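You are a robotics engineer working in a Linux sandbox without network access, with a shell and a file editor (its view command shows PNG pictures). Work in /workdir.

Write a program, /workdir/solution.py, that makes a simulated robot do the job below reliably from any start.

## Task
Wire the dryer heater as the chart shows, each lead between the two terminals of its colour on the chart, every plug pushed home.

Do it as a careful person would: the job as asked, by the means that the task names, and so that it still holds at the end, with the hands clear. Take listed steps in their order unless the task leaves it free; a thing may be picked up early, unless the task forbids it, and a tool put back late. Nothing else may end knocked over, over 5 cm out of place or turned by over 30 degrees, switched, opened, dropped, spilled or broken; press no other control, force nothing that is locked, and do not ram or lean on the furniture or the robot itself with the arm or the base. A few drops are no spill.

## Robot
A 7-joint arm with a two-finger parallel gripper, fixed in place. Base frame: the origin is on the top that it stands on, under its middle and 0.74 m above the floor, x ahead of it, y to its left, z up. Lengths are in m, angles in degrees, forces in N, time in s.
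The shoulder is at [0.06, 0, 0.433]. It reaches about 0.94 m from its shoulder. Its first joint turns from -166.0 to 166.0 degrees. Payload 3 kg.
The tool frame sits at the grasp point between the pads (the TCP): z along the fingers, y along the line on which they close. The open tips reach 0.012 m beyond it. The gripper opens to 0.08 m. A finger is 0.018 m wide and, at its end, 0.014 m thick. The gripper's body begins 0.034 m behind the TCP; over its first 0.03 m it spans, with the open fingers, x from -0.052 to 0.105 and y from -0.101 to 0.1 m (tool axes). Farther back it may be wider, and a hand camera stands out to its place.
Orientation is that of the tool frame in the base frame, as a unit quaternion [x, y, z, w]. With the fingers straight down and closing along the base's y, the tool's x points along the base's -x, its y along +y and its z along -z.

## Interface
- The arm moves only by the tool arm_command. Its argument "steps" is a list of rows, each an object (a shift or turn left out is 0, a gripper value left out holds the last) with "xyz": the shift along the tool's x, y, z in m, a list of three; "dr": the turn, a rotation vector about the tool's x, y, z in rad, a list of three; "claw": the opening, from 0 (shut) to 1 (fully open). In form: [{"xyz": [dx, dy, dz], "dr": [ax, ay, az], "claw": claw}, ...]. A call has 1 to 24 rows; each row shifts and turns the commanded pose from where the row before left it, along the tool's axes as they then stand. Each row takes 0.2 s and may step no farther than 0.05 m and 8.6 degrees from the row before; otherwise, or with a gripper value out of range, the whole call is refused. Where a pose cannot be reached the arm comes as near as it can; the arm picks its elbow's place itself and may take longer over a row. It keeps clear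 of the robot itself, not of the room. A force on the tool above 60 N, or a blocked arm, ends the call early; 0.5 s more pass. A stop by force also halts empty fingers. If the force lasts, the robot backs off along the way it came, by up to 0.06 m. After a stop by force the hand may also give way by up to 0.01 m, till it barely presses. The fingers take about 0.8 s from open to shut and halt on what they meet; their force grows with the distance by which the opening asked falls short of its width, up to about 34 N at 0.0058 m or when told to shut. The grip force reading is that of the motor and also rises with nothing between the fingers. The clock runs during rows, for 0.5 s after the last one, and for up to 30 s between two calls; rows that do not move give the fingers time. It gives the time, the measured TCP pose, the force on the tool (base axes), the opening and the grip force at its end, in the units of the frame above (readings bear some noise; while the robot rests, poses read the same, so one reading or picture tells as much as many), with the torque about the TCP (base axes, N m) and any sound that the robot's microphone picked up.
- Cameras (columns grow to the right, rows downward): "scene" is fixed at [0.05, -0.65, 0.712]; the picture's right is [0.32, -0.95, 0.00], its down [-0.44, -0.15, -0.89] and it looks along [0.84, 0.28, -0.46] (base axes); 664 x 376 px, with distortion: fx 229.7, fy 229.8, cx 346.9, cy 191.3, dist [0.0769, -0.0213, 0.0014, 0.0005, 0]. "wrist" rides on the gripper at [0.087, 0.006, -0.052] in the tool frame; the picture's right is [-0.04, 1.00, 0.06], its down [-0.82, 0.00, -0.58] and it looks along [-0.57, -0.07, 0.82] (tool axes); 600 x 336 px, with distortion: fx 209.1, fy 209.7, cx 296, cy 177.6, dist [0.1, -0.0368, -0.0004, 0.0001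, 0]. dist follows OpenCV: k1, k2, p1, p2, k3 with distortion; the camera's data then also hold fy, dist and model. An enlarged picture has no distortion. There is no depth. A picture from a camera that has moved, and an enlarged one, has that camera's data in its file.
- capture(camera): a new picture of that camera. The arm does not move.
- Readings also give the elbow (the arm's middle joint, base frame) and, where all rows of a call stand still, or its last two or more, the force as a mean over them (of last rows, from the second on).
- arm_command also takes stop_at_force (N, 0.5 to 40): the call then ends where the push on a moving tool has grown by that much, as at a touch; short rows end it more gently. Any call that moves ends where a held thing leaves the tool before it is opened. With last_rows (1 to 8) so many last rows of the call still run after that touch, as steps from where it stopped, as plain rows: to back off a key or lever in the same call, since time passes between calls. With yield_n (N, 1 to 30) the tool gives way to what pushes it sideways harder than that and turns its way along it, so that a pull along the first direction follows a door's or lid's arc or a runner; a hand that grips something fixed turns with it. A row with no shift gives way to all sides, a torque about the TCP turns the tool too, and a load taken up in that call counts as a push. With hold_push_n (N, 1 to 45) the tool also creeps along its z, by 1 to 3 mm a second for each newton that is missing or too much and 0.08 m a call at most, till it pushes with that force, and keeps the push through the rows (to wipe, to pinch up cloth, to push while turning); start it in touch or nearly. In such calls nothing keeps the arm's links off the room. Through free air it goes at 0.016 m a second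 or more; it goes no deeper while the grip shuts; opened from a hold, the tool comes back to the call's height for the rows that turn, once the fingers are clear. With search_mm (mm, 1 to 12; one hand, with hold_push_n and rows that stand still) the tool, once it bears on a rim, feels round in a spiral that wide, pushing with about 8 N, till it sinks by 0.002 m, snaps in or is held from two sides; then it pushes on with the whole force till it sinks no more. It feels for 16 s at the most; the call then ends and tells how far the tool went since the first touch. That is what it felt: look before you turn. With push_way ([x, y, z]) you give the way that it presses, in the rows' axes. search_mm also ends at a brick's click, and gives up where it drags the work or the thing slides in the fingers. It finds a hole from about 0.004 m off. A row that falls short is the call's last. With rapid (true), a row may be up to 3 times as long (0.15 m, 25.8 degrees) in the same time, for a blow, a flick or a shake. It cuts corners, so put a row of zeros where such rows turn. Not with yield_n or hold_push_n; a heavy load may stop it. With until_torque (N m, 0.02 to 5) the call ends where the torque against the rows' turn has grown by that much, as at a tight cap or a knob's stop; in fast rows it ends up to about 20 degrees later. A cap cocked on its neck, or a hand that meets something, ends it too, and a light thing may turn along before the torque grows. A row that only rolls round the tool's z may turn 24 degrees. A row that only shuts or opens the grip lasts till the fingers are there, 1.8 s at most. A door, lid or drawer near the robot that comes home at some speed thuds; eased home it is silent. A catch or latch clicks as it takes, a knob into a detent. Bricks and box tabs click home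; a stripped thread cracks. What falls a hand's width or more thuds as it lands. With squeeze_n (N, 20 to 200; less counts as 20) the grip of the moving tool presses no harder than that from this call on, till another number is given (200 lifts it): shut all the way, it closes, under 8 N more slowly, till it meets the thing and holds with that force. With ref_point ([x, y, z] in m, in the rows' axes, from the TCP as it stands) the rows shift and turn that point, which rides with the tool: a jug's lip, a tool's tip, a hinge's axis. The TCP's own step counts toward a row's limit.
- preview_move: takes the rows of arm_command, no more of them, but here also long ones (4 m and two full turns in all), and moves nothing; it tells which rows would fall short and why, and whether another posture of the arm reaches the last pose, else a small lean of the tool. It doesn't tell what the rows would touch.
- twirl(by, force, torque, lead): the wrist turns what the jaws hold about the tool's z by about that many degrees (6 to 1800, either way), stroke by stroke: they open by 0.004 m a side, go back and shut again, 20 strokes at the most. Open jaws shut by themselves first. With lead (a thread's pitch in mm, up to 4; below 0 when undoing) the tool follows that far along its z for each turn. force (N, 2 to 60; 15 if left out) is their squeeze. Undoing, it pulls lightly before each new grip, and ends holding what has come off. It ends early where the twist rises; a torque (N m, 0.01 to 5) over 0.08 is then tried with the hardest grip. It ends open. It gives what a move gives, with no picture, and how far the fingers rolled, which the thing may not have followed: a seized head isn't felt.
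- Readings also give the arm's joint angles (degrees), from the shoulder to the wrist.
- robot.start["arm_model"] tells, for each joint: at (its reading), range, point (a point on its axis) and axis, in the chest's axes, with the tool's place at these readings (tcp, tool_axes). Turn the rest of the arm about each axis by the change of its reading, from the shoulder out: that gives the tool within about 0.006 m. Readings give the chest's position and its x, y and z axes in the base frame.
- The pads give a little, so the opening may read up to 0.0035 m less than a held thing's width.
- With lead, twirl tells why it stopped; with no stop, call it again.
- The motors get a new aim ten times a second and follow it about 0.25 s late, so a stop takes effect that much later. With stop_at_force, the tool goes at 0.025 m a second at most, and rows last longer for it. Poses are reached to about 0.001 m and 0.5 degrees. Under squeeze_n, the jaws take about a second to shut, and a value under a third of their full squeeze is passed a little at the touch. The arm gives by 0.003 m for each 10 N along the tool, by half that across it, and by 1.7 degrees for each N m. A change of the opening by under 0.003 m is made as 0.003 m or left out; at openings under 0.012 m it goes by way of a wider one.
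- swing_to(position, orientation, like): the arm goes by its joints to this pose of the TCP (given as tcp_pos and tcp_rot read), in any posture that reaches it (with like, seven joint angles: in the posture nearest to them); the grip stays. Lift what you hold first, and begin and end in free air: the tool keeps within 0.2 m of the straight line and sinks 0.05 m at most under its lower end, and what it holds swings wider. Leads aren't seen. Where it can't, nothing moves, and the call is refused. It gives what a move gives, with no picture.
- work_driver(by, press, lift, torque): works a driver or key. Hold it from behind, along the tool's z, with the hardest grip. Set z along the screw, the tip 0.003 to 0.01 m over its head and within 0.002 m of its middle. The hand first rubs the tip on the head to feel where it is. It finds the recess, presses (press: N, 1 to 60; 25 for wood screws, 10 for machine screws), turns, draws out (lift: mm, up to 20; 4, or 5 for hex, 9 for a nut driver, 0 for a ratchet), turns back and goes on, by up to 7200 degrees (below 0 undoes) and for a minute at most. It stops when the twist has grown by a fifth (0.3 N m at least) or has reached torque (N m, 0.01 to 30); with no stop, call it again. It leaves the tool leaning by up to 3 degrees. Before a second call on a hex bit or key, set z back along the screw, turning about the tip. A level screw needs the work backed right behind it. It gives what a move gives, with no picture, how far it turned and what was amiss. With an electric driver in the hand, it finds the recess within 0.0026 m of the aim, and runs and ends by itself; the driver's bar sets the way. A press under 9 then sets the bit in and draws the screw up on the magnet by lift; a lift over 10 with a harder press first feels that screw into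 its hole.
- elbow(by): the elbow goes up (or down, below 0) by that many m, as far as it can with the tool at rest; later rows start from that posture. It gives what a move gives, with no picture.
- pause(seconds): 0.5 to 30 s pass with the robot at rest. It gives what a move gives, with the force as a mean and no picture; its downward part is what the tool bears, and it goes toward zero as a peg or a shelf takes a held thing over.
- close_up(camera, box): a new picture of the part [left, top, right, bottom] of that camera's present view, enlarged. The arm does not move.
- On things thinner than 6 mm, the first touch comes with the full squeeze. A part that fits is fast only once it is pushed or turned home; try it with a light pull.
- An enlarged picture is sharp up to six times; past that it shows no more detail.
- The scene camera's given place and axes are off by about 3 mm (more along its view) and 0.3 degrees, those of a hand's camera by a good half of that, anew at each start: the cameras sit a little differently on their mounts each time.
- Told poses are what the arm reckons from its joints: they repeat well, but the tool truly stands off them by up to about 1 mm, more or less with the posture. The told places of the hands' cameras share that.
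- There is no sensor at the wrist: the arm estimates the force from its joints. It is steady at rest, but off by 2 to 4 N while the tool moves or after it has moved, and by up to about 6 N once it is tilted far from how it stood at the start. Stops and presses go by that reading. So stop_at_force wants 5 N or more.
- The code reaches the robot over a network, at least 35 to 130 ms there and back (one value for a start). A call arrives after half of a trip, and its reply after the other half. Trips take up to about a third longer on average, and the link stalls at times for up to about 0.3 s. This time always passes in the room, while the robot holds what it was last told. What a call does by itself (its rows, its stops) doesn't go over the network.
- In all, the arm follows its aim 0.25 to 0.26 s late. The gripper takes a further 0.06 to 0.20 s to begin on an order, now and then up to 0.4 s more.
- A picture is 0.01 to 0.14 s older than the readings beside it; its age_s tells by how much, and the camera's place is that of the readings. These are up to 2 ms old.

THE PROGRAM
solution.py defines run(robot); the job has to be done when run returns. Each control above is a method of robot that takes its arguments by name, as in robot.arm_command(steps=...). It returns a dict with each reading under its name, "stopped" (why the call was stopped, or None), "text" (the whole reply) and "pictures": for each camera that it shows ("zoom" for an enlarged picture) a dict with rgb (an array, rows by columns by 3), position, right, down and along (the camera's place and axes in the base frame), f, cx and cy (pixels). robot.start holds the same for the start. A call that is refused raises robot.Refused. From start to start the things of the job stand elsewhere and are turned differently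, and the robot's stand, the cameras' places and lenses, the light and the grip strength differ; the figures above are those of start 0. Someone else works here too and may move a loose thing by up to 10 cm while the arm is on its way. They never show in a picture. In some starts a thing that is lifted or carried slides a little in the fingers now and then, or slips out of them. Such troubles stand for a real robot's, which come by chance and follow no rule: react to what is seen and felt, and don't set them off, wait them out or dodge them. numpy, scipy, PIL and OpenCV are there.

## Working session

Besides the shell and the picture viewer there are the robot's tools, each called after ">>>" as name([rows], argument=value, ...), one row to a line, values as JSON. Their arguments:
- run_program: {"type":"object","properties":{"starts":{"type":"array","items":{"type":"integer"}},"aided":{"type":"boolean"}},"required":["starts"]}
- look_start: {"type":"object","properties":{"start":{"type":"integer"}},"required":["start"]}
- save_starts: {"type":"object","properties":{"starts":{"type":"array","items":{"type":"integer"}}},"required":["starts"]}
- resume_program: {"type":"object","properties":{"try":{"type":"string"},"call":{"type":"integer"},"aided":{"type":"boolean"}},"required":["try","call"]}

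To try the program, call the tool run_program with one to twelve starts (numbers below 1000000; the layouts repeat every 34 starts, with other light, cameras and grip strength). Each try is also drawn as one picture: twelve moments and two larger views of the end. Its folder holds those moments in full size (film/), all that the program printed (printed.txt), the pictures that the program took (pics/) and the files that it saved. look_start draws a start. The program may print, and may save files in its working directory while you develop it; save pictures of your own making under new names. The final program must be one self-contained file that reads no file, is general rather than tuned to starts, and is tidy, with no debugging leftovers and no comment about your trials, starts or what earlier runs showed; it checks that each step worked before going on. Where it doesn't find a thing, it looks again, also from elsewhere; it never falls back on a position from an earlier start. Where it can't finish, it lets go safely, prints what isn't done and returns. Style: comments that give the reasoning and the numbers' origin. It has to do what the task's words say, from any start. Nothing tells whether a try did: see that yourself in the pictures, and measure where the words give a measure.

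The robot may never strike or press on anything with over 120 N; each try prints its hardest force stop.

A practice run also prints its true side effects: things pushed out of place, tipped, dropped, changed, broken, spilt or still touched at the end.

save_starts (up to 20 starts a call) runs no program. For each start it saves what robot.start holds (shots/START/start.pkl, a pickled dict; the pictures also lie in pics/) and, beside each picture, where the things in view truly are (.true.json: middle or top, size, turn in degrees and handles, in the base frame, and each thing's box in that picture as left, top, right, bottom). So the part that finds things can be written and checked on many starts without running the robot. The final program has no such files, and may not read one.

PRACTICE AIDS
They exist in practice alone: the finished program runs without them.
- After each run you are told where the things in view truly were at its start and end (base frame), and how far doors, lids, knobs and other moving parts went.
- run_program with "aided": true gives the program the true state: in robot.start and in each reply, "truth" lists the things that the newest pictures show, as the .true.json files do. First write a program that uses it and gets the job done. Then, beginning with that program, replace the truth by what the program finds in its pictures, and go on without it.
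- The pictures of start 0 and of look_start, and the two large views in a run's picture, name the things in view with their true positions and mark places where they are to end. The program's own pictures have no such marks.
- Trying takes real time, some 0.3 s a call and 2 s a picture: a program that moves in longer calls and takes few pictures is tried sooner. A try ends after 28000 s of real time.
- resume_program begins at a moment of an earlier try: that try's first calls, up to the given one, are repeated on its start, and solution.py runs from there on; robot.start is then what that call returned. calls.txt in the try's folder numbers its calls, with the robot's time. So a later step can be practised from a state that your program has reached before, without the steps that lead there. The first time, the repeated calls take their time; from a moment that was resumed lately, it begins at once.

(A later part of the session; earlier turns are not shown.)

>>> run_program(starts=[275,273,281,286,294,303,305,272,282,289,291,298])

```text
start 275: the program ran to its end; ended at 1080 s after 694 calls; force stops 0; side effects: none; picture: runs/050_start275/film.png
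truly, at the start (base frame, m): yellow lead middle [0.378, -0.053, 0.001]; yellow plug middle [0.336, 0.039, 0.004], turned 9.0 degrees; yellow plug middle [0.391, 0.048, 0.004], turned 9.0 degrees; black lead middle [0.493, -0.063, 0.001]; black plug middle [0.434, 0.02, 0.004], turned 19.0 degrees; black plug middle [0.487, 0.038, 0.004], turned 19.0 degrees; red lead middle [0.606, -0.088, 0.002]; red plug middle [0.585, 0.011, 0.004], turned -3.0 degrees; red plug middle [0.64, 0.007, 0.004], turned -4.0 degrees; blue lead middle [0.586, -0.009, 0.001]; blue plug middle [0.568, 0.091, 0.004], turned -6.0 degrees; blue plug middle [0.624, 0.085, 0.004], turned -6.0 degrees
truly, at the end (base frame, m): yellow lead middle [0.55, 0.03, 0.032]; yellow plug middle [0.618, 0.109, 0.04], turned 8.0 degrees; yellow plug middle [0.489, 0.09, 0.04], turned 9.0 degrees; black lead middle [0.471, -0.002, 0.019]; black plug middle [0.374, 0.072, 0.04], turned 9.0 degrees; black plug middle [0.537, 0.097, 0.04], turned 8.0 degrees; red lead middle [0.471, 0.005, 0.026]; red plug middle [0.455, 0.084, 0.04], turned 9.0 degrees; red plug middle [0.407, 0.077, 0.04], turned 8.0 degrees; blue lead middle [0.574, 0.027, 0.036]; blue plug middle [0.57, 0.102, 0.04], turned 9.0 degrees; blue plug middle [0.651, 0.114, 0.04], turned 8.0 degrees; wiring chart middle [0.602, 0.374, 0.138], turned -1.0 degrees
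All eight plugs are home.
rounds 14
real 1245 cpu 55

start 273: the program ran to its end; ended at 839 s after 587 calls; force stops 0; side effects: none; picture: runs/050_start273/film.png
truly, at the start (base frame, m): yellow lead middle [0.336, -0.263, 0.0]; yellow plug middle [0.339, -0.161, 0.004], turned -17.0 degrees; yellow plug middle [0.392, -0.177, 0.004], turned -17.0 degrees; black lead middle [0.38, -0.134, 0.006]; black plug middle [0.385, -0.033, 0.004], turned -18.0 degrees; black plug middle [0.438, -0.051, 0.004], turned -18.0 degrees; red lead middle [0.46, -0.165, 0.001]; red plug middle [0.492, -0.068, 0.004], turned -34.0 degrees; red plug middle [0.538, -0.099, 0.004], turned -34.0 degrees; blue lead middle [0.776, -0.103, 0.001]; blue plug middle [0.786, 0.0, 0.004], turned 10.0 degrees; wiring chart middle [0.596, 0.222, 0.142], turned -20.0 degrees
truly, at the end (base frame, m): yellow lead middle [0.514, -0.108, 0.024]; yellow plug middle [0.59, -0.043, 0.042], turned -9.0 degrees; yellow plug middle [0.456, -0.023, 0.042], turned -8.0 degrees; black lead middle [0.393, -0.068, 0.039]; black plug middle [0.337, -0.005, 0.042], turned -9.0 degrees; black plug middle [0.505, -0.03, 0.042], turned -9.0 degrees; red lead middle [0.368, -0.1, 0.033]; red plug middle [0.371, -0.01, 0.042], turned 172.0 degrees; red plug middle [0.421, -0.017, 0.042], turned 171.0 degrees; blue lead middle [0.567, -0.136, 0.022]; blue plug middle [0.54, -0.035, 0.042], turned -8.0 degrees; blue plug middle [0.625, -0.048, 0.042], turned -9.0 degrees; wiring chart middle [0.596, 0.222, 0.142], turned -20.0 degrees
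All eight plugs are home.
rounds 11
real 926 cpu 49

start 281: the program ran to its end; ended at 1035 s after 705 calls; force stops 0; side effects: none; picture: runs/050_start281/film.png
truly, at the start (base frame, m): yellow lead middle [0.206, -0.026, -0.002]; yellow plug middle [0.167, 0.067, 0.0], turned 7.0 degrees; yellow plug middle [0.216, 0.076, 0.001], turned 8.0 degrees; black lead middle [0.235, -0.014, -0.002]; black plug middle [0.277, 0.085, 0.0], turned -36.0 degrees; black plug middle [0.318, 0.04, 0.0], turned -39.0 degrees; red lead middle [0.54, -0.037, -0.001]; red plug middle [0.495, 0.054, 0.0], turned 6.0 degrees; red plug middle [0.55, 0.06, 0.0], turned 6.0 degrees; blue lead middle [0.537, -0.115, -0.003]; blue plug middle [0.508, -0.016, 0.0], turned 1.0 degrees; blue plug middle [0.564, -0.015, 0.0], turned 1.0 degrees; wiring chart middle [0.36, 0.399, 0.125], turned 18.0 degrees
truly, at the end (base frame, m): yellow lead middle [0.484, 0.035, 0.018]; yellow plug middle [0.413, 0.126, 0.038], turned 1.0 degrees; yellow plug middle [0.55, 0.128, 0.038], turned 1.0 degrees; black lead middle [0.378, 0.045, 0.03]; black plug middle [0.464, 0.126, 0.038], turned 0.0 degrees; black plug middle [0.292, 0.124, 0.038], turned 1.0 degrees; red lead middle [0.369, 0.038, 0.037]; red plug middle [0.328, 0.124, 0.038], turned 1.0 degrees; red plug middle [0.378, 0.125, 0.038], turned 1.0 degrees; blue lead middle [0.545, 0.032, 0.018]; blue plug middle [0.499, 0.127, 0.038], turned 1.0 degrees; blue plug middle [0.585, 0.128, 0.038], turned 1.0 degrees; wiring chart middle [0.36, 0.399, 0.125], turned 18.0 degrees
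All eight plugs are home.
rounds 13
real 1107 cpu 51

start 286: the program ran to its end; ended at 1051 s after 789 calls; force stops 0; side effects: none; picture: runs/050_start286/film.png
truly, at the start (base frame, m): yellow lead middle [0.668, 0.193, -0.001]; yellow plug middle [0.707, 0.098, 0.002], turned -173.0 degrees; yellow plug middle [0.651, 0.091, 0.002], turned -173.0 degrees; black lead middle [0.61, 0.049, -0.001]; black plug middle [0.664, -0.039, 0.002], turned -164.0 degrees; black plug middle [0.61, -0.055, 0.002], turned -164.0 degrees; red lead middle [0.443, 0.039, 0.0]; red plug middle [0.513, -0.036, 0.002], turned -152.0 degrees; red plug middle [0.464, -0.06, 0.002], turned -154.0 degrees; blue lead middle [0.367, 0.062, 0.0]; blue plug middle [0.367, -0.036, 0.002], turned 160.0 degrees; blue plug middle [0.313, -0.03, 0.002], turned 165.0 degrees; wiring chart middle [0.42, -0.35, 0.134], turned 165.0 degrees
truly, at the end (base frame, m): yellow lead middle [0.469, 0.004, 0.035]; yellow plug middle [0.405, -0.078, 0.042], turned -177.0 degrees; yellow plug middle [0.545, -0.071, 0.042], turned -177.0 degrees; black lead middle [0.576, 0.02, 0.028]; black plug middle [0.67, -0.066, 0.042], turned -177.0 degrees; black plug middle [0.494, -0.074, 0.042], turned -178.0 degrees; red lead middle [0.589, 0.023, 0.024]; red plug middle [0.634, -0.067, 0.042], turned -177.0 degrees; red plug middle [0.582, -0.07, 0.042], turned -178.0 degrees; blue lead middle [0.418, 0.017, 0.022]; blue plug middle [0.457, -0.075, 0.042], turned -177.0 degrees; blue plug middle [0.369, -0.08, 0.042], turned -177.0 degrees; wiring chart middle [0.42, -0.35, 0.134], turned 165.0 degrees
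All eight plugs are home.
rounds 14
real 1079 cpu 52

start 294: the program ran to its end; ended at 825 s after 545 calls; force stops 0; side effects: none; picture: runs/050_start294/film.png
truly, at the start (base frame, m): yellow lead middle [0.356, 0.223, -0.005]; yellow plug middle [0.257, 0.244, -0.002], turned 62.0 degrees; yellow plug middle [0.283, 0.294, -0.002], turned 62.0 degrees; black lead middle [0.335, 0.324, -0.003]; black plug middle [0.238, 0.357, -0.002], turned 57.0 degrees; black plug middle [0.27, 0.402, -0.001], turned 53.0 degrees; red lead middle [0.345, 0.382, -0.005]; red plug middle [0.284, 0.464, -0.002], turned 21.0 degrees; red plug middle [0.337, 0.482, -0.002], turned 21.0 degrees; blue lead middle [0.443, 0.517, -0.005]; blue plug middle [0.352, 0.563, -0.002], turned 47.0 degrees; blue plug middle [0.391, 0.604, -0.002], turned 47.0 degrees; wiring chart middle [0.132, 0.699, 0.122], turned 54.0 degrees
truly, at the end (base frame, m): yellow lead middle [0.347, 0.464, 0.024]; yellow plug middle [0.319, 0.561, 0.035], turned 54.0 degrees; yellow plug middle [0.244, 0.454, 0.035], turned 56.0 degrees; black lead middle [0.295, 0.374, 0.015]; black plug middle [0.176, 0.358, 0.035], turned 55.0 degrees; black plug middle [0.271, 0.493, 0.035], turned 54.0 degrees; red lead middle [0.288, 0.354, 0.017]; red plug middle [0.196, 0.386, 0.035], turned 55.0 degrees; red plug middle [0.224, 0.426, 0.035], turned 55.0 degrees; blue lead middle [0.393, 0.5, 0.016]; blue plug middle [0.291, 0.521, 0.035], turned 55.0 degrees; blue plug middle [0.339, 0.588, 0.035], turned 55.0 degrees; wiring chart middle [0.132, 0.699, 0.122], turned 54.0 degrees
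All eight plugs are home.
rounds 11
real 901 cpu 41

start 303: the program ran to its end; ended at 1180 s after 790 calls; force stops 0; side effects: none; picture: runs/050_start303/film.png
truly, at the start (base frame, m): yellow lead middle [0.075, 0.254, -0.004]; yellow plug middle [0.028, 0.344, -0.001], turned 11.0 degrees; yellow plug middle [0.083, 0.355, -0.001], turned 11.0 degrees; black lead middle [0.392, 0.357, -0.003]; black plug middle [0.29, 0.364, -0.001], turned 70.0 degrees; black plug middle [0.31, 0.415, 0.0], turned 71.0 degrees; red lead middle [0.416, 0.395, -0.003]; red plug middle [0.379, 0.485, -0.001], turned 1.0 degrees; red plug middle [0.436, 0.499, -0.001], turned 3.0 degrees; blue lead middle [0.521, 0.515, -0.004]; blue plug middle [0.458, 0.595, -0.001], turned 22.0 degrees; blue plug middle [0.51, 0.616, -0.001], turned 22.0 degrees
truly, at the end (base frame, m): yellow lead middle [0.391, 0.437, 0.025]; yellow plug middle [0.392, 0.541, 0.036], turned 38.0 degrees; yellow plug middle [0.288, 0.459, 0.036], turned 39.0 degrees; black lead middle [0.317, 0.369, 0.015]; black plug middle [0.197, 0.386, 0.036], turned 39.0 degrees; black plug middle [0.327, 0.489, 0.036], turned 38.0 degrees; red lead middle [0.299, 0.346, 0.017]; red plug middle [0.223, 0.407, 0.036], turned 38.0 degrees; red plug middle [0.262, 0.438, 0.036], turned 39.0 degrees; blue lead middle [0.438, 0.457, 0.017]; blue plug middle [0.353, 0.51, 0.036], turned 38.0 degrees; blue plug middle [0.419, 0.562, 0.036], turned 38.0 degrees; wiring chart middle [0.214, 0.753, 0.117], turned 31.0 degrees
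All eight plugs are home.
rounds 17
real 1253 cpu 74

start 305: the program ran to its end; ended at 902 s after 611 calls; force stops 0; side effects: none; picture: runs/050_start305/film.png
truly, at the start (base frame, m): yellow lead middle [0.175, -0.253, -0.007]; yellow plug middle [0.185, -0.151, -0.004], turned -21.0 degrees; yellow plug middle [0.237, -0.172, -0.004], turned -21.0 degrees; black lead middle [0.337, -0.241, -0.007]; black plug middle [0.302, -0.144, -0.004], turned 4.0 degrees; black plug middle [0.358, -0.14, -0.004], turned 4.0 degrees; red lead middle [0.479, -0.255, -0.005]; red plug middle [0.482, -0.155, -0.004], turned -17.0 degrees; red plug middle [0.535, -0.171, -0.004], turned -17.0 degrees; blue lead middle [0.426, -0.332, -0.007]; blue plug middle [0.458, -0.234, -0.004], turned -34.0 degrees; blue plug middle [0.504, -0.265, -0.004], turned -34.0 degrees
truly, at the end (base frame, m): yellow lead middle [0.442, -0.204, 0.023]; yellow plug middle [0.527, -0.144, 0.034], turned -14.0 degrees; yellow plug middle [0.395, -0.11, 0.034], turned -14.0 degrees; black lead middle [0.339, -0.187, 0.014]; black plug middle [0.278, -0.08, 0.034], turned -14.0 degrees; black plug middle [0.444, -0.123, 0.034], turned -15.0 degrees; red lead middle [0.316, -0.181, 0.019]; red plug middle [0.36, -0.102, 0.034], turned -15.0 degrees; red plug middle [0.312, -0.089, 0.034], turned -14.0 degrees; blue lead middle [0.496, -0.235, 0.014]; blue plug middle [0.478, -0.132, 0.034], turned -14.0 degrees; blue plug middle [0.561, -0.153, 0.034], turned -14.0 degrees; wiring chart middle [0.599, 0.128, 0.127], turned -6.0 degrees
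All eight plugs are home.
rounds 11
real 898 cpu 41

start 272: the program ran to its end; ended at 774 s after 555 calls; force stops 0; side effects: none; picture: runs/050_start272/film.png
truly, at the start (base frame, m): yellow lead middle [0.259, -0.015, 0.002]; yellow plug middle [0.264, 0.086, 0.005], turned -19.0 degrees; yellow plug middle [0.317, 0.068, 0.005], turned -19.0 degrees; black lead middle [0.474, -0.097, 0.004]; black plug middle [0.427, -0.003, 0.005], turned 16.0 degrees; black plug middle [0.48, 0.0, 0.006], turned 13.0 degrees; red lead middle [0.543, -0.042, 0.002]; red plug middle [0.573, 0.055, 0.005], turned -30.0 degrees; red plug middle [0.619, 0.024, 0.005], turned -33.0 degrees; blue lead middle [0.637, -0.085, 0.002]; blue plug middle [0.673, 0.01, 0.005], turned -36.0 degrees; blue plug middle [0.718, -0.023, 0.005], turned -36.0 degrees; wiring chart middle [0.435, 0.327, 0.135], turned -7.0 degrees
truly, at the end (base frame, m): yellow lead middle [0.567, 0.005, 0.026]; yellow plug middle [0.635, 0.079, 0.042], turned -4.0 degrees; yellow plug middle [0.505, 0.086, 0.042], turned -3.0 degrees; black lead middle [0.467, 0.0, 0.023]; black plug middle [0.39, 0.092, 0.042], turned -3.0 degrees; black plug middle [0.554, 0.084, 0.042], turned -3.0 degrees; red lead middle [0.438, 0.0, 0.026]; red plug middle [0.472, 0.088, 0.042], turned -3.0 degrees; red plug middle [0.423, 0.09, 0.042], turned -4.0 degrees; blue lead middle [0.622, -0.007, 0.028]; blue plug middle [0.587, 0.082, 0.042], turned 177.0 degrees; blue plug middle [0.669, 0.077, 0.042], turned 177.0 degrees; wiring chart middle [0.435, 0.327, 0.135], turned -7.0 degrees
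All eight plugs are home.
rounds 10
real 846 cpu 42

start 282: the program ran to its end; ended at 886 s after 615 calls; force stops 0; side effects: none; picture: runs/050_start282/film.png
truly, at the start (base frame, m): yellow lead middle [0.207, -0.277, -0.003]; yellow plug middle [0.24, -0.182, 0.0], turned -35.0 degrees; yellow plug middle [0.286, -0.214, 0.0], turned -35.0 degrees; black lead middle [0.249, -0.356, -0.003]; black plug middle [0.311, -0.276, 0.0], turned -54.0 degrees; black plug middle [0.344, -0.321, 0.0], turned -54.0 degrees; red lead middle [0.367, -0.459, -0.003]; red plug middle [0.392, -0.361, 0.0], turned -31.0 degrees; red plug middle [0.44, -0.39, 0.0], turned -31.0 degrees; blue lead middle [0.551, -0.515, -0.003]; blue plug middle [0.578, -0.417, 0.0], turned -31.0 degrees; blue plug middle [0.626, -0.446, 0.0], turned -31.0 degrees
truly, at the end (base frame, m): yellow lead middle [0.405, -0.36, 0.022]; yellow plug middle [0.5, -0.339, 0.036], turned -39.0 degrees; yellow plug middle [0.4, -0.257, 0.036], turned -38.0 degrees; black lead middle [0.319, -0.306, 0.02]; black plug middle [0.311, -0.184, 0.036], turned -39.0 degrees; black plug middle [0.437, -0.287, 0.036], turned -40.0 degrees; red lead middle [0.297, -0.287, 0.017]; red plug middle [0.374, -0.236, 0.036], turned -40.0 degrees; red plug middle [0.336, -0.205, 0.036], turned -39.0 degrees; blue lead middle [0.434, -0.407, 0.017]; blue plug middle [0.463, -0.308, 0.036], turned -39.0 degrees; blue plug middle [0.526, -0.36, 0.036], turned -39.0 degrees; wiring chart middle [0.501, 0.02, 0.134], turned -45.0 degrees
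All eight plugs are home.
rounds 11
real 939 cpu 48

start 289: the program ran to its end; ended at 963 s after 639 calls; force stops 0; side effects: none; picture: runs/050_start289/film.png
truly, at the start (base frame, m): yellow lead middle [0.201, 0.18, 0.0]; yellow plug middle [0.117, 0.238, 0.003], turned 40.0 degrees; yellow plug middle [0.159, 0.274, 0.003], turned 40.0 degrees; black lead middle [0.409, 0.244, 0.0]; black plug middle [0.312, 0.279, 0.003], turned 54.0 degrees; black plug middle [0.345, 0.324, 0.003], turned 54.0 degrees; red lead middle [0.494, 0.36, 0.0]; red plug middle [0.393, 0.381, 0.003], turned 62.0 degrees; red plug middle [0.419, 0.43, 0.003], turned 62.0 degrees; blue lead middle [0.519, 0.591, 0.0]; blue plug middle [0.427, 0.635, 0.003], turned 49.0 degrees; blue plug middle [0.464, 0.677, 0.003], turned 49.0 degrees; wiring chart middle [0.146, 0.659, 0.127], turned 45.0 degrees
truly, at the end (base frame, m): yellow lead middle [0.39, 0.411, 0.02]; yellow plug middle [0.274, 0.414, 0.041], turned 50.0 degrees; yellow plug middle [0.362, 0.518, 0.041], turned 50.0 degrees; black lead middle [0.309, 0.335, 0.029]; black plug middle [0.307, 0.452, 0.041], turned 49.0 degrees; black plug middle [0.197, 0.321, 0.041], turned 50.0 degrees; red lead middle [0.3, 0.305, 0.023]; red plug middle [0.252, 0.387, 0.041], turned 50.0 degrees; red plug middle [0.219, 0.348, 0.041], turned 50.0 degrees; blue lead middle [0.428, 0.447, 0.021]; blue plug middle [0.329, 0.479, 0.041], turned 50.0 degrees; blue plug middle [0.384, 0.544, 0.04], turned 50.0 degrees; wiring chart middle [0.146, 0.659, 0.127], turned 45.0 degrees
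All eight plugs are home.
rounds 13
real 1048 cpu 63

start 291: the program ran to its end; ended at 1964 s after 1400 calls; force stops 2, the hardest at 62 N; side effects: dh red lead a was dropped, not set down; picture: runs/050_start291/film.png
truly, at the start (base frame, m): yellow lead middle [0.111, -0.247, 0.002]; yellow plug middle [0.166, -0.161, 0.005], turned -49.0 degrees; yellow plug middle [0.203, -0.204, 0.005], turned -49.0 degrees; black lead middle [0.221, -0.402, 0.004]; black plug middle [0.287, -0.325, 0.005], turned -57.0 degrees; black plug middle [0.32, -0.372, 0.006], turned -60.0 degrees; red lead middle [0.3, -0.378, 0.002]; red plug middle [0.374, -0.308, 0.005], turned -62.0 degrees; red plug middle [0.4, -0.357, 0.005], turned -63.0 degrees; blue lead middle [0.55, -0.47, 0.002]; blue plug middle [0.541, -0.369, 0.005], turned -11.0 degrees; blue plug middle [0.596, -0.379, 0.005], turned -11.0 degrees; wiring chart middle [0.623, -0.132, 0.137], turned -52.0 degrees
truly, at the end (base frame, m): yellow lead middle [0.383, -0.343, 0.026]; yellow plug middle [0.48, -0.322, 0.042], turned -39.0 degrees; yellow plug middle [0.376, -0.24, 0.042], turned -37.0 degrees; black lead middle [0.327, -0.209, 0.08]; black plug middle [0.283, -0.168, 0.042], turned -38.0 degrees; black plug middle [0.415, -0.271, 0.042], turned -38.0 degrees; red lead middle [0.341, -0.321, 0.033]; red plug middle [0.397, -0.308, 0.015], turned -162.0 degrees; red plug middle [0.31, -0.19, 0.043], turned 143.0 degrees; blue lead middle [0.418, -0.393, 0.022]; blue plug middle [0.442, -0.292, 0.042], turned -38.0 degrees; blue plug middle [0.508, -0.343, 0.042], turned -38.0 degrees; wiring chart middle [0.623, -0.132, 0.137], turned -52.0 degrees
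Stopped because a cord is caught on a finger. Terminals still to be wired: [3]
rounds 37
real 2340 cpu 93

start 298: the program ran to its end; ended at 726 s after 496 calls; force stops 1, the hardest at 60 N; side effects: none; picture: runs/050_start298/film.png
truly, at the start (base frame, m): yellow lead middle [0.054, -0.392, -0.007]; yellow plug middle [0.066, -0.29, -0.003], turned -22.0 degrees; yellow plug middle [0.118, -0.311, -0.003], turned -22.0 degrees; black lead middle [0.188, -0.387, -0.007]; black plug middle [0.248, -0.303, -0.003], turned -52.0 degrees; black plug middle [0.283, -0.347, -0.003], turned -52.0 degrees; red lead middle [0.253, -0.452, -0.007]; red plug middle [0.344, -0.405, -0.003], turned -79.0 degrees; red plug middle [0.355, -0.46, -0.003], turned -79.0 degrees; blue lead middle [0.467, -0.602, -0.007]; blue plug middle [0.487, -0.501, -0.003], turned -27.0 degrees; blue plug middle [0.537, -0.526, -0.003], turned -27.0 degrees; wiring chart middle [0.469, -0.093, 0.125], turned -68.0 degrees
truly, at the end (base frame, m): yellow lead middle [0.286, -0.424, 0.024]; yellow plug middle [0.389, -0.423, 0.036], turned -49.0 degrees; yellow plug middle [0.296, -0.318, 0.036], turned -48.0 degrees; black lead middle [0.206, -0.347, 0.013]; black plug middle [0.213, -0.224, 0.036], turned -48.0 degrees; black plug middle [0.33, -0.357, 0.036], turned -49.0 degrees; red lead middle [0.172, -0.292, 0.025]; red plug middle [0.272, -0.29, 0.036], turned 131.0 degrees; red plug middle [0.237, -0.252, 0.036], turned -64.0 degrees; blue lead middle [0.311, -0.48, 0.016]; blue plug middle [0.354, -0.384, 0.036], turned -48.0 degrees; blue plug middle [0.413, -0.45, 0.036], turned -48.0 degrees; wiring chart middle [0.469, -0.093, 0.125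], turned -68.0 degrees
All eight plugs are home.
rounds 9
real 742 cpu 37
```

```bash
cd /workdir; dev/ty runs/050_* | cut -c1-230; for r in runs/050_*; do echo -n "$(grep -c '^PUSH.*snap' $r/dbg.txt)/$(grep '^GAP' $r/dbg.txt | tail -8 | awk '{print $4}' | sort -g | tail -1) "; done
```

```text
== 050_start272
== 050_start273
== 050_start275
 @571 red [90 -123] s-10 c-2.68 z4.9 y-65 p0.6 0.71 B -10 0 0.0 T-1 -5.9 G9.7 HELD BACK stopped in row 2: the force on the tool changed by LAY [148 -199] -104 S |
== 050_start281
 @463 black [-85 -128] d47 c4.41 cl0.19 C T-1 -2.6 G3.0 LAY [209 -197] 6 HELD BACK held back SNAG 0 SNAG 0.1 SNAG -0.1 S |
== 050_start282
== 050_start286
 @515 black [-108 -149] d60 s-20 c0.22 GUESS C B -20 0 0.0 T-1 -2.6 G2.5 LAY [-33 -181] -105 S |
== 050_start289
== 050_start291
 @160 red [15 -72] s10 c1.26 cl0.40 z1.9 y-28 p17.0 0.59 B 10 10 0.1 T-1 -2.2 G9.9 ENTER 2 [-0.4 -2.1 -0.1] SEARCH [0.2 1.8 4.9] it sank and LAY [-135 -150] 0 HELD BACK stopped in row 2: the force on the tool changed by 
 @214 red [-102 -65] d47 c2.15 C T-0.9 -2.5 G2.6 LAY [-55 -205] 0 HELD BACK stopped in row 1: the force on the tool changed by S |
 @383 red [-102 -83] d57 c3.73 C T-0.6 -4.2 G2.9 LAY [-10 -216] -6 HELD BACK held back S |
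 @463 red [-32 -172] c1.86 z4.9 y-53 p0.6 0.76 T-1.1 -6.0 G10.1 VIA -190 ENTER 2 [-0 5.4 -0.5] PUSH 14.5 22N snap SNAG 0 SNAG 0.1 SNAG -0.1 S |
 @543 red [-100 -124] d120 c1.35 cl0.88 GUESS C T39.8 -7.8 G0.0 FAILED S |
 @576 red [-59 -104] d100 c0.70 GUESS C FAILED S |
 @587 red [-56 -125] d110 c0.90 GUESS C FAILED S |
 @598 red [-67 -86] d80 c1.17 cl0.05 GUESS C T41.6 -8.0 G0.0 FAILED S |
 @626 red [-62 -143] d130 c1.43 cl0.13 GUESS C T39.8 -9.8 G2.6 LAY [-44 -128] 51 HELD BACK stopped in row 3: the force on the tool changed by SNAG 0 S |
 @682 red [-48 -68] d120 l12 c1.52 GUESS C FAILED S |
 @694 red [-53 -49] d100 s180 l-35 c2.41 GUESS C B 180 -35 0.13 T39.5 -8.1 G0.0 FAILED S |
 @726 yellow [-182 -90] s20 l10 c2.76 z4.9 y-11 p-0.3 0.80 B 20 10 0.0 T-0.8 -5.8 G9.9 E4 srch 17.1 54N set() PRESS 0.0041 PUSH -7.2 29N snap S |
 @879 red [-53 -88] d140 s20 c2.74 GUESS C FAILED S |
 @893 red [-47 -69] d120 s180 l-35 c3.29 GUESS C B 180 -35 0.0 T41.6 -8.0 G0.0 FAILED S |
 @924 red [-53 -88] d140 s40 c4.18 cl0.04 GUESS C FAILED S |
 @938 red [-58 -41] d90 s160 l-35 c4.34 cl0.52 GUESS C FAILED S |
 @950 red [-47 -69] d120 l12 c4.52 GUESS C FAILED S |
 @962 red [-47 -69] d120 s200 l-35 c5.38 GUESS C B 200 -35 0.0 T42.2 -7.4 G0.0 FAILED S |
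 @993 red [-53 -89] d140 s200 l-20 c4.84 GUESS C FAILED S |
 @1006 red [-50 -85] d135 s40 c5.69 cl0.13 GUESS C FAILED S |
 @1020 red [-51 -52] d100 s160 l-35 c5.58 cl0.23 GUESS C B 160 -35 0.16 T41.4 -8.2 G0.0 FAILED S |
 @1051 red [-47 -67] d115 s160 l-35 c6.86 cl0.20 GUESS C B 160 -35 0.0 T41.6 -8.0 G0.0 FAILED S |
 @1084 red [-64 -36] d80 s140 l-35 c7.03 cl2.08 GUESS C FAILED S |
 @1097 red [-50 -85] d135 s180 l-35 c7.10 GUESS C FAILED S |
 @1113 red [-51 -52] d100 s160 l-35 c7.53 cl0.20 GUESS C B 160 -35 0.16 T42.7 -6.9 G0.0 FAILED S |
 @1144 red [-53 -90] d140 s20 l12 c8.23 GUESS C FAILED S |
 @1157 red [-50 -85] d135 s220 l-20 c9.27 GUESS C FAILED S |
 @1169 red [-64 -37] d80 s140 l-35 c9.02 cl1.91 GUESS C FAILED S |
 @1182 red [-51 -52] d100 s160 l-35 c9.77 cl0.56 GUESS C B 160 -35 0.01 T40.5 -9.1 G0.0 FAILED S |
 @1213 red [-47 -70] d120 s180 l-35 c9.19 GUESS C B 180 -35 0.0 T41.1 -8.5 G0.0 FAILED S |
 @1244 red [-103 -76] s160 l10 c10.18 cl7.75 z8 y-150 p-18.6 0.56 B 160 10 0.0 T-1.1 -9.9 G10.1 LAY [13 -199] 68 SNAG 0 SNAG 0.1 SNAG -0.1 SNAG 0.18 SNAG -0.18 !1301 stopped in row 3: the arm was blocked; the commanded p
== 050_start294
== 050_start298
 @222 red [44 -144] s10 c-2.84 z6.1 y-89 p1.9 0.77 B 10 0 0.0 T-1.2 -7.2 G10.3 ENTER 2 [0.5 -6 -0.7] SEARCH [0.2 10.9 1.8] it sank and !255 snap stopped in row 3: the force on the tool passed its lim PUSH 11.0 25N snap S
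== 050_start303
 @182 black [-29 -26] s20 l10 c-2.10 z5.5 y-23 p-1.4 0.79 FAILED S S |
== 050_start305
8/-0.4 8/-0.4 8/-0.4 8/0.2 8/-0.2 8/-0.6 8/-0.6 7/ 8/0.0 8/0.0 8/-0.2 8/-0.2 
```

```bash
cd /workdir; ls; ls runs | tail -15; dev/rg 050_start298 250 258; wc -l dev/p*.py
```

```text
__pycache__
dev
pics
runs
set
shots
solution.py
start0
047_start271
048_start241
049_start241
050_start272
050_start273
050_start275
050_start281
050_start282
050_start286
050_start289
050_start291
050_start294
050_start298
050_start303
050_start305
#250 arm_c 10 363.1 [0.2196 -0.2675 0.0415] [-1.1 -2.3 0.9] 0.0104 [-91 37 15 146 -108 11 -11] stopped in row 4: changed by as much as was asked; the 
ENTER 2 [ 0.5 -6. -0.7]
#251 arm_c 5 369.5 [0.2321 -0.2561 0.044] [-2.9 -1.5 0.4] 0.0104 [-89 37 16 146 -110 12 -8] stopped in row 5: it sank and bears again or is held from 
SEARCH [ 0.2 10.9 1.8] it sank and
push 10.9 3.2 [0.2 1.8] set()
#252 arm_c 3 370.7 [0.2321 -0.2561 0.0441] [-9.5 -4.7 1.4] 0.0104 [-89 37 16 146 -110 12 -8]
push 10.9 10.2 [0.2 1.9] set()
#253 arm_c 3 371.9 [0.2321 -0.2561 0.0441] [-14.5 -10.4 1.9] 0.0104 [-89 37 16 146 -110 12 -8]
push 10.9 17.8 [0.2 1.9] set()
#254 arm_c 3 373.1 [0.2321 -0.256 0.0441] [-21.4 -13.9 2.2] 0.0103 [-89 37 16 146 -110 13 -7]
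push 11.0 25.2 [0.1 1.9] set()
#255 arm_c 3 374.6 [0.2333 -0.2547 0.0436] [-2.4 -0.8 0.6] 0.0104 [-89 37 16 147 -110 13 -7] snap stopped in row 3: passed its limit at 60 N (the read
PUSH 11.0 25N {'snap'}
#256 arm_c 6 376.4 [0.2333 -0.2546 0.0437] [-16.5 -7.9 2.0] 0.0104 [-89 37 16 147 -110 13 -7]
bottom 12.8 17.6
#257 arm_c 2 377.4 [0.2333 -0.2546 0.0436] [-4.4 -1.8 0.4] 0.0104 [-89 37 16 147 -110 13 -7]
#258 arm_c 2 378.7 [0.2344 -0.2542 0.0437] [-2.0 -0.3 0.3] 0.0203 [-89 37 16 147 -110 13 -7]
  129 dev/p1_core.py
  322 dev/p2_arm.py
  191 dev/p3_find.py
  312 dev/p4_see.py
   85 dev/p5_job.py
  316 dev/p6_plan.py
  398 dev/p7_wire.py
 1753 total
```

```bash
cd /workdir; cat dev/p7_wire.py
```

```text
# ---------------------------------------------------------------- wiring

TUG = 12        # a pull that no loose lead gives, and twice the force reading's drift
FIRM_TUG = 30   # half of the arm's own stop, for sliding free of a cord
PUSH = 53       # the hardest push that stays under the arm's own stop at 60 N
LIGHT_PUSH = PUSH - 20
ROUNDS = 40     # eight plugs, with four spare moves for each


class Wiring:
    def __init__(self, arm, heater):
        self.arm, self.heater = arm, heater
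        self.planner = Planner(arm, heater)
        self.proud = set()          # sockets whose plug is in, but not home
        self.refusals = Counter()   # how often a plug failed to snap at each socket

    # ------------------------------------------------------------ taking a lead

    def look_at(self, point):
        self.arm.settle()
        keep('close', point)
        return self.arm.close_up(point + corners([(-0.045, 0.045), (-0.045, 0.045), (0,)]))

    def refind_cord(self, hold, maps):
        """The hold moved to where all views agree on its cord, which may be off the bench."""
        ray = maps[0].camera - hold.point
        aside, rises = np.arange(-12, 13) * MM, np.arange(-4, 45, 2) * MM
        flat = lattice(hold.point, heading(hold.way), np.arange(-6, 7) * MM,
                       heading(hold.way + 90), aside)
        points = np.array([flat + ray * rise / ray[2] for rise in rises])
        share = np.min([np.where(bench.seen, smooth(bench.shares[..., hold.plug.colour], 1.5), 0.5)
                        [bench.cells(bench.behind(points))].mean(-1) for bench in maps], axis=0)
        likely = share - 10 * abs(aside) - 3 * rises[:, None]
        best = np.unravel_index(likely.argmax(), likely.shape)
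        dbg('CORD', round(aside[best[1]] / MM), round(rises[best[0]] / MM), round(float(share[best]), 2))
        if share[best] < 0.25:
            return []
        point = points[best].mean(0)
        return [Hold(hold.plug, point, hold.way, hold.distance, hold.skew, hold.lean)]

    def refind_plug(self, hold, views):
        """The holds of this kind on the plug as two close views show it."""
        plug = fit_plug(hold.plug, views)
        dbg('FIT', (self.heater.local(plug.middle) / MM).round(1), 'yaw %.0f pitch %.1f score %.2f' % (wrap(yaw_of(plug.axis) - self.heater.yaw), np.degrees(plug.axis[2]), plug.score))
        if plug.score < 0.45 or not -2 * MM < plug.middle[2] - self.heater.level < 0.06:
            return []
        hold.plug.middle, hold.plug.axis = plug.middle, plug.axis
        return [other for other in plug_holds(hold.plug)
                if other.direct == hold.direct and abs(other.skew - hold.skew) < 90]

    def aim(self, hold):
        """Goes over the hold and corrects it from close by; None if the lead isn't there."""
        arm, heater, planner = self.arm, self.heater, self.planner
        down = hold.place(heater.level)
        above = heater.over(down)
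        # A second view, from the side on which the arm is more at ease, gives heights.
        beside = min((above + side * hold.axes[:, 1] for side in (-0.08, 0.08)),
                     key=lambda at: abs(reach_of(at) - 0.5) + (heater.room(at, hold.axes) < 0.01))
        poses = [(above, hold.axes), (down, hold.axes), *hold.onward]
        views, maps = [], [planner.bench]
        for place in (beside, above):
            if not arm.travel(place, hold.axes, poses):
                return None
            views.append(self.look_at(hold.point).hide(heater.fixtures()))
            maps.append(Bench(heater, planner.bench.front))
            maps[-1].add(views[-1])
        holds = self.refind_cord(hold, maps) if hold.distance else self.refind_plug(hold, views)
        for better in planner.rate(holds, maps)[:6]:
            dbg('BETTER', better.skew, better.lean, round(better.clutter, 2))
            if better.clutter > hold.clutter + 1 + hold.tries:
                break
            down = better.place(heater.level - 2 * MM)
            if not arm.shortfall([(heater.over(down), better.axes), (down, better.axes)]):
                return better
        return None

    def take(self, hold):
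        """Lowers the fingers till they touch, and shuts them; whether they hold something."""
        arm, heater = self.arm, self.heater
        arm.grip(hold.opening)
        # What lies on other cords is gripped at its own height.
        raised = hold.point[2] - heater.level > PLUG_RADIUS + 5 * MM
        level = hold.point[2] - PLUG_RADIUS - 3 * MM if raised else heater.level - 4 * MM
        if not (arm.move(heater.over(hold.place(0)), hold.axes)
                and arm.move(heater.over(hold.place(0), CARRY), hold.axes, step=0.02)):
            return False
        arm.move(hold.place(level + 0.018), hold.axes, stop_at_force=9)
        if arm.stopped:
            dbg('EARLY')
            return False
        # The bench is hard, so it is met at 6 mm/s. The force reading may drift by the first of
        # these limits, so an early stop is tried again.
        for force in (6, 9):
            arm.move(hold.place(level), hold.axes, step=1.2 * MM, stop_at_force=force)
            height = arm.place[2] - hold.place(hold.point[2])[2]
            dbg('TOUCH', ((arm.place - hold.place(heater.level)) / MM).round(1), round(height / MM, 1))
            if height < -1.5 * MM:
                break
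        # Fingertips that rest on a cord still reach just below a plug's axis.
        if height > MM * bool(hold.distance):
            return False
        arm.shift(UP * 0.7 * MM)
        arm.grip(0)
        dbg('GRIP', arm.opening)
        return not arm.is_empty()

    def draw_back(self, hold):
        """Slides the pin out from under any cord across it, which it would carry to the socket."""
        arm = self.arm
        # The cord follows by up to a pin's length before it slips.
        back = arm.place - heading(hold.yaw) * 2 * PIN + UP * 2 * MM
        if self.heater.room(back, arm.axes) > 4 * MM and not arm.shortfall([(back, arm.axes)]):
            arm.move(back, step=0.01, stop_at_force=FIRM_TUG)
            dbg('BACKSTOP' if arm.stopped else '')

    def holds_plug(self):
        # The pads give by 1.4 mm; a cord pinched beside the barrel adds over 2 mm.
        return abs(self.arm.opening + 1.4 * MM - 2 * PLUG_RADIUS * self.heater.scale) < 1.3 * MM

    def withdraw(self, height):
        """Rises with open fingers to a `height` at which a cord caught on one of them is taut."""
        arm, heater = self.arm, self.heater
        start, axes = heater.over(arm.place, CARRY), arm.axes
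        # A cord that is drawn tight round a finger needs a firmer pull to slide off.
        if not arm.move(start, stop_at_force=TUG):
            arm.move(start, stop_at_force=FIRM_TUG)
        arm.grip(FULL_OPENING)
        # One that hangs on a finger slips off sideways, but only to one side.
        for limit, aside in itertools.product((TUG, FIRM_TUG), (0, 0.1, -0.1, 0.18, -0.18)):
            if aside:
                arm.travel(start, axes, stop_at_force=limit)
                if heater.room(start + aside * axes[:, 1], axes) > 4 * MM:
                    arm.travel(start + aside * axes[:, 1], axes, stop_at_force=limit)
            arm.move(heater.over(arm.place), stop_at_force=limit)
            if not arm.stopped:
                arm.travel(*self.planner.lookout(0, -0.15, height), stop_at_force=limit)
            if not arm.stopped:
                return
            dbg('SNAG', aside)
        raise Stuck("a cord is caught on a finger")

    def let_go(self):
        """Sets down what is held, if there is room, and withdraws."""
        arm, heater = self.arm, self.heater
        # A bent cord springs up by some 40 mm, and must not land on the ledge above a pad.
        down = heater.over(arm.place, FINGER_TIP + (5 if self.holds_plug() else 30) * MM)
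        if arm.is_shut() and not arm.is_empty() and heater.room(down, arm.axes) > 4 * MM:
            arm.move(down, step=5 * MM, stop_at_force=8)
            arm.grip(FULL_OPENING if heater.room(down, arm.axes) > 0.03 else 0.025)
        else:
            arm.grip(max(arm.opening, 0.02))
        self.withdraw(SOCKET_Z + CORD + 0.08)

    def carry(self, place, axes, then):
        """Carries what is held to over `place`. If the lead is held back, it returns: False."""
        arm, heater = self.arm, self.heater
        start, start_axes = arm.place, arm.axes
        # From beside the heater the way leads out before its corner first.
        out = start - heater.inward * max(heater.local(start)[1] + 0.035, 0)
        if (arm.move(heater.over(start, CARRY), stop_at_force=TUG)
                and arm.move(heater.over(out, CARRY), stop_at_force=TUG)
                and arm.travel(heater.over(place, CARRY), axes, [(then, axes)], stop_at_force=TUG)):
            return True
        dbg('HELD BACK', arm.stopped)
        if arm.stopped:
            arm.travel(heater.over(out, arm.place[2] - heater.level), start_axes, stop_at_force=TUG)
        return False

    def lay_down(self, hold):
        """Brings what is held to where its plug is easy to take."""
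        goal = self.planner.destination(hold)
        if goal is not None and not self.arm.is_empty():
            dbg('LAY', (self.heater.local(goal.point) / MM).round()[:2], round(wrap(goal.yaw - self.heater.yaw)))
            down = goal.place(self.heater.level + 3 * MM)
            self.carry(down, goal.axes, down)
        self.let_go()

    # ------------------------------------------------------------ plugging in

    def twists(self):
        """Rows that twist a plug to and fro: a tight one then goes in with a third less force."""
        arm, turn = self.arm, self.heater.inward * np.radians(3)
        for steps in (2, -2):
            twisted = Rotation.from_rotvec(turn * steps).as_matrix() @ arm.axes
            joints, _ = arm.kinematics.solve(arm.joints[None], arm.place, twisted)
            # A bent wrist does it with 10 degrees. For a straight one the whole arm would swing,
            # stray from its line and ram the socket.
            if abs(joints - arm.joints).max() > 12:
                return []
        return [{"dr": (turn * sign @ arm.axes).tolist()} for sign in (1, 1, -1, -1, -1, -1, 1, 1)]

    def push(self, mouth, axes, limit):
        """Pushes till the plug snaps home (True), the TCP is `limit` past `mouth`, or with PUSH."""
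        arm, inward = self.arm, self.heater.inward
        way = axes.T @ inward
        # The arm and the pads give, so each millimetre adds about 2 N.
        ahead = [{"xyz": (way * MM).tolist()}]
        for _ in range(30):
            depth, force = (arm.place - mouth) @ inward, -arm.force @ inward
            dbg('  push %.1f %.1f' % (depth / MM, force), ((arm.place - mouth) @ self.heater.axes.T / MM).round(1)[::2], arm.heard)
            rows = ahead * 3 if force < LIGHT_PUSH else ahead + self.twists()
            if "snap" in arm.heard or depth > limit or force > PUSH or not arm.command(rows):
                break
        dbg('PUSH %.1f %.0fN' % (depth / MM, force), arm.heard)
        # A light push leaves the plug up to 2 mm short of the bottom when it snaps.
        if "snap" in arm.heard and force < LIGHT_PUSH:
            arm.command(ahead * 6)
            dbg('  bottom %.1f %.1f' % ((arm.place - mouth) @ inward / MM, -arm.force @ inward))
        # Eased off, the hand doesn't spring forward when the fingers open.
        arm.command([{"xyz": (way * (arm.force @ inward) * 0.15 * MM).tolist()}] * 2)
        return "snap" in arm.heard

    def plug_in(self, hold, index, detour):
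        """Pushes the held plug into its socket; False, still holding it, if it finds no hole."""
        arm, heater, inward = self.arm, self.heater, self.heater.inward
        ahead = GRIP_BEHIND + (BARREL / 2 + PIN) * heater.scale
        tip = hold.point - tool_axes(hold.yaw, hold.lean - hold.level_lean)[:, 0] * ahead
        # The pin's tip in tool axes; the pads have centred it between them.
        tip = arm.axes.T @ (tip - arm.place) * [1, 0, 1]
        axes = tool_axes(heater.yaw, np.clip(hold.level_lean, LEAST_LEAN, 20))
        mouth = heater.socket(index) - axes @ tip
        before = mouth - inward * 6 * MM

        def entered():
            # The socket begins to resist 5 mm in; a pin that stops well before is on its face.
            x, y, z = heater.axes @ (arm.place - mouth)
            return "snap" in arm.heard or y > 3 * MM and np.hypot(x, z) < 8 * MM

        self.draw_back(hold)
        stops = [heater.at(x, -0.055, 0) for x in detour] + [before - inward * 0.01]
        dbg('VIA %.0f' % (detour[0] / MM) if detour else '')
        if not (all(self.carry(stop, axes, mouth) for stop in stops) and self.holds_plug()
                and arm.move(before, axes, stop_at_force=TUG)):
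            return False
        arm.heard.discard("snap")
        arm.settle()
        arm.move(mouth + inward * PIN, axes, step=2 * MM, stop_at_force=9)
        dbg('ENTER', index + 1, ((arm.place - mouth) @ heater.axes.T / MM).round(1))
        if not entered() and self.holds_plug():
            arm.command([{}] * 5, hold_push_n=15, search_mm=6, push_way=(axes.T @ inward).tolist())
            dbg('SEARCH', ((arm.place - mouth) @ heater.axes.T / MM).round(1), str(arm.stopped)[17:30])
        if not (entered() and self.holds_plug()):
            arm.shift(inward * ((before - arm.place) @ inward), step=0.01)
            return False
        if not (self.push(mouth, axes, PIN + 6 * MM) or self.press_home(index)):
            # A cord may be pinched before the barrel, so the plug gets two fresh starts.
            self.refusals[index] += 1
            if self.refusals[index] < 3 and self.pull_out(mouth + inward * (PIN - 3 * MM), axes):
                return False
            self.proud.add(index)
        heater.seated.add(index)
        return True

    def press_home(self, index):
        """Pushes a plug by its boot, where the barrel stops the pads sliding; True if it snaps."""
        arm, heater = self.arm, self.heater
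        axes = tool_axes(heater.yaw)
        # The TCP when the plug is home, with the pads' lower half behind the barrel.
        behind = BARREL * heater.scale + PAD_HALF
        home = heater.socket(index) + UP * 4 * MM - heater.inward * behind
        arm.grip(20 * MM)
        if not arm.move(home - heater.inward * 0.8 * BOOT, axes, step=0.01, stop_at_force=FIRM_TUG):
            return False
        arm.grip(0)
        dbg('PRESS', arm.opening)
        arm.heard.discard("snap")
        return self.push(home, axes, 2.5 * MM)

    def pull_out(self, place, axes):
        """Takes a plug again with the hand there and draws it out; False if it stays in."""
        arm = self.arm
        arm.grip(20 * MM)
        arm.move(place, axes, step=0.01, stop_at_force=TUG)
        arm.grip(0)
        gripped = arm.opening
        arm.shift(-self.heater.inward * (PIN + 0.01), step=3 * MM, stop_at_force=40)
        dbg('PULL', gripped, arm.opening, arm.stopped)
        # Pads that slide off the barrel shut on the boot, which is little over half as thick.
        return not (arm.stopped or gripped > 1.4 * PLUG_RADIUS > arm.opening)

    def leave_socket(self):
        # The fingers open no wider than the gap between two seated plugs allows.
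        self.arm.grip(20 * MM)
        self.withdraw(SURVEY)

    def gap(self, index):
        """How far the plug stands out from its socket; None if it has come out."""
        arm, heater = self.arm, self.heater
        socket, inward = heater.socket(index), heater.inward
        home = Plug(heater.chart[index], socket - inward * BARREL * heater.scale / 2, inward)
        clearness = gap = 0
        for aside in (0, 0.03, -0.03):
            place = heater.over(socket) - 0.04 * inward + aside * heater.right
            arm.travel(place, tool_axes(heater.yaw))
            view = self.look_at(home.middle)
            if sight_plug(view, home, 12 * MM, range(-10, 11, 2)).score > 0.45:
                clearness, gap = max((clearness, gap), sight_gap(view, heater, home))
            elif not clearness and find_ring(view, heater, socket, 2 * MM) is not None:
                dbg('EMPTY', index + 1)
                return None
            dbg('GAP', index + 1, '[0 %.1f 0] %.2f' % (gap / MM, clearness))
            # An outline in plain view scores over this; one that cords cross does not.
            if clearness > 0.58:
                break
        # A plug pops as it comes out, so without that sound an unseen one is just hidden by cords.
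        return gap if clearness or "pop" not in arm.heard else None

    def inspect(self):
        """Looks which plugs are still in the heater, and which of them stand proud."""
        gaps = {index: self.gap(index) for index in sorted(self.heater.seated)}
        self.arm.heard.clear()
        self.heater.seated = {index for index in gaps if gaps[index] is not None}
        # A gap is seen to within a millimetre.
        self.proud = {index for index in self.heater.seated if gaps[index] > MM}

    def check(self):
        """Presses proud plugs home: a tug on its cord can unseat a loose one without a sound."""
        self.inspect()
        for _ in range(3):
            if not self.proud:
                return
            for index in sorted(self.proud):
                self.press_home(index)
                # One that merely hangs from the socket's mouth has to be taken up anew.
                if self.arm.is_empty():
                    self.heater.seated.discard(index)
                self.leave_socket()
            self.inspect()

    # ------------------------------------------------------------ the whole job

    def work_on(self, planned):
        """Plugs in what is held there, or else lays it down better."""
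        dbg('HOLD', COLOURS[planned.plug.colour], (self.heater.local(planned.point)[:2] / MM).round(), 'dist', round(planned.distance / MM), 'skew', planned.skew, 'lean', planned.lean, 'cost %.2f clutter %.2f' % (planned.cost, planned.clutter), 'GUESS' * int(planned.plug.score == 0))
        _, index, detour = self.planner.socket_for(planned.plug)
        hold = self.aim(planned)
        if hold is None:
            dbg('FAILED')
            return
        if not self.take(hold):
            dbg('FAILED')
            self.let_go()
        elif hold.direct and self.holds_plug() and self.plug_in(hold, index, detour):
            self.leave_socket()
        else:
            self.lay_down(hold)

    def wire(self):
        """Goes on till all eight plugs are seen to be home."""
        arm, heater, planner = self.arm, self.heater, self.planner
        idle = 0
        for _ in range(ROUNDS):
            planner.survey()
            hold = planner.choose()
            idle = idle + 1 if hold is None else 0
            if hold is not None:
                self.work_on(hold)
                planner.tried.append(hold)
            if idle == 1 or "pop" in arm.heard or not heater.wanted():
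                dbg('CHECK', arm.heard)
                self.check()
            if not self.unfinished():
                return
            if not heater.wanted():
                raise Stuck("a plug does not go home")
            # By now the bench has been seen from every lookout.
            if idle > 3:
                raise Stuck("no lead was found that the hand can take")
        raise Stuck(f"{ROUNDS} moves were not enough")

    def unfinished(self):
        return sorted(set(range(8)) - self.heater.seated | self.proud)

    def stand_clear(self):
        """Lets go of anything that is still held, and takes the hand up and away."""
        if self.arm.is_shut():
            self.let_go()
        else:
            self.withdraw(SURVEY)


def run(robot):
    arm, wiring = Arm(robot), None
    try:
        wiring = Wiring(arm, size_up(arm))
        wiring.wire()
        print("All eight plugs are home.")
    except (Stuck, robot.Refused) as trouble:
        terminals = [index + 1 for index in (wiring.unfinished() if wiring else range(8))]
        print(f"Stopped because {trouble}. Terminals still to be wired: {terminals}")
    try:
        if wiring:
            wiring.stand_clear()
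    except (Stuck, robot.Refused) as trouble:
        print(f"The hand is not clear of the work: {trouble}")
    dbg('END', wiring.planner.survey(), len(wiring.planner.tried)); print('rounds', len(wiring.planner.tried))
```

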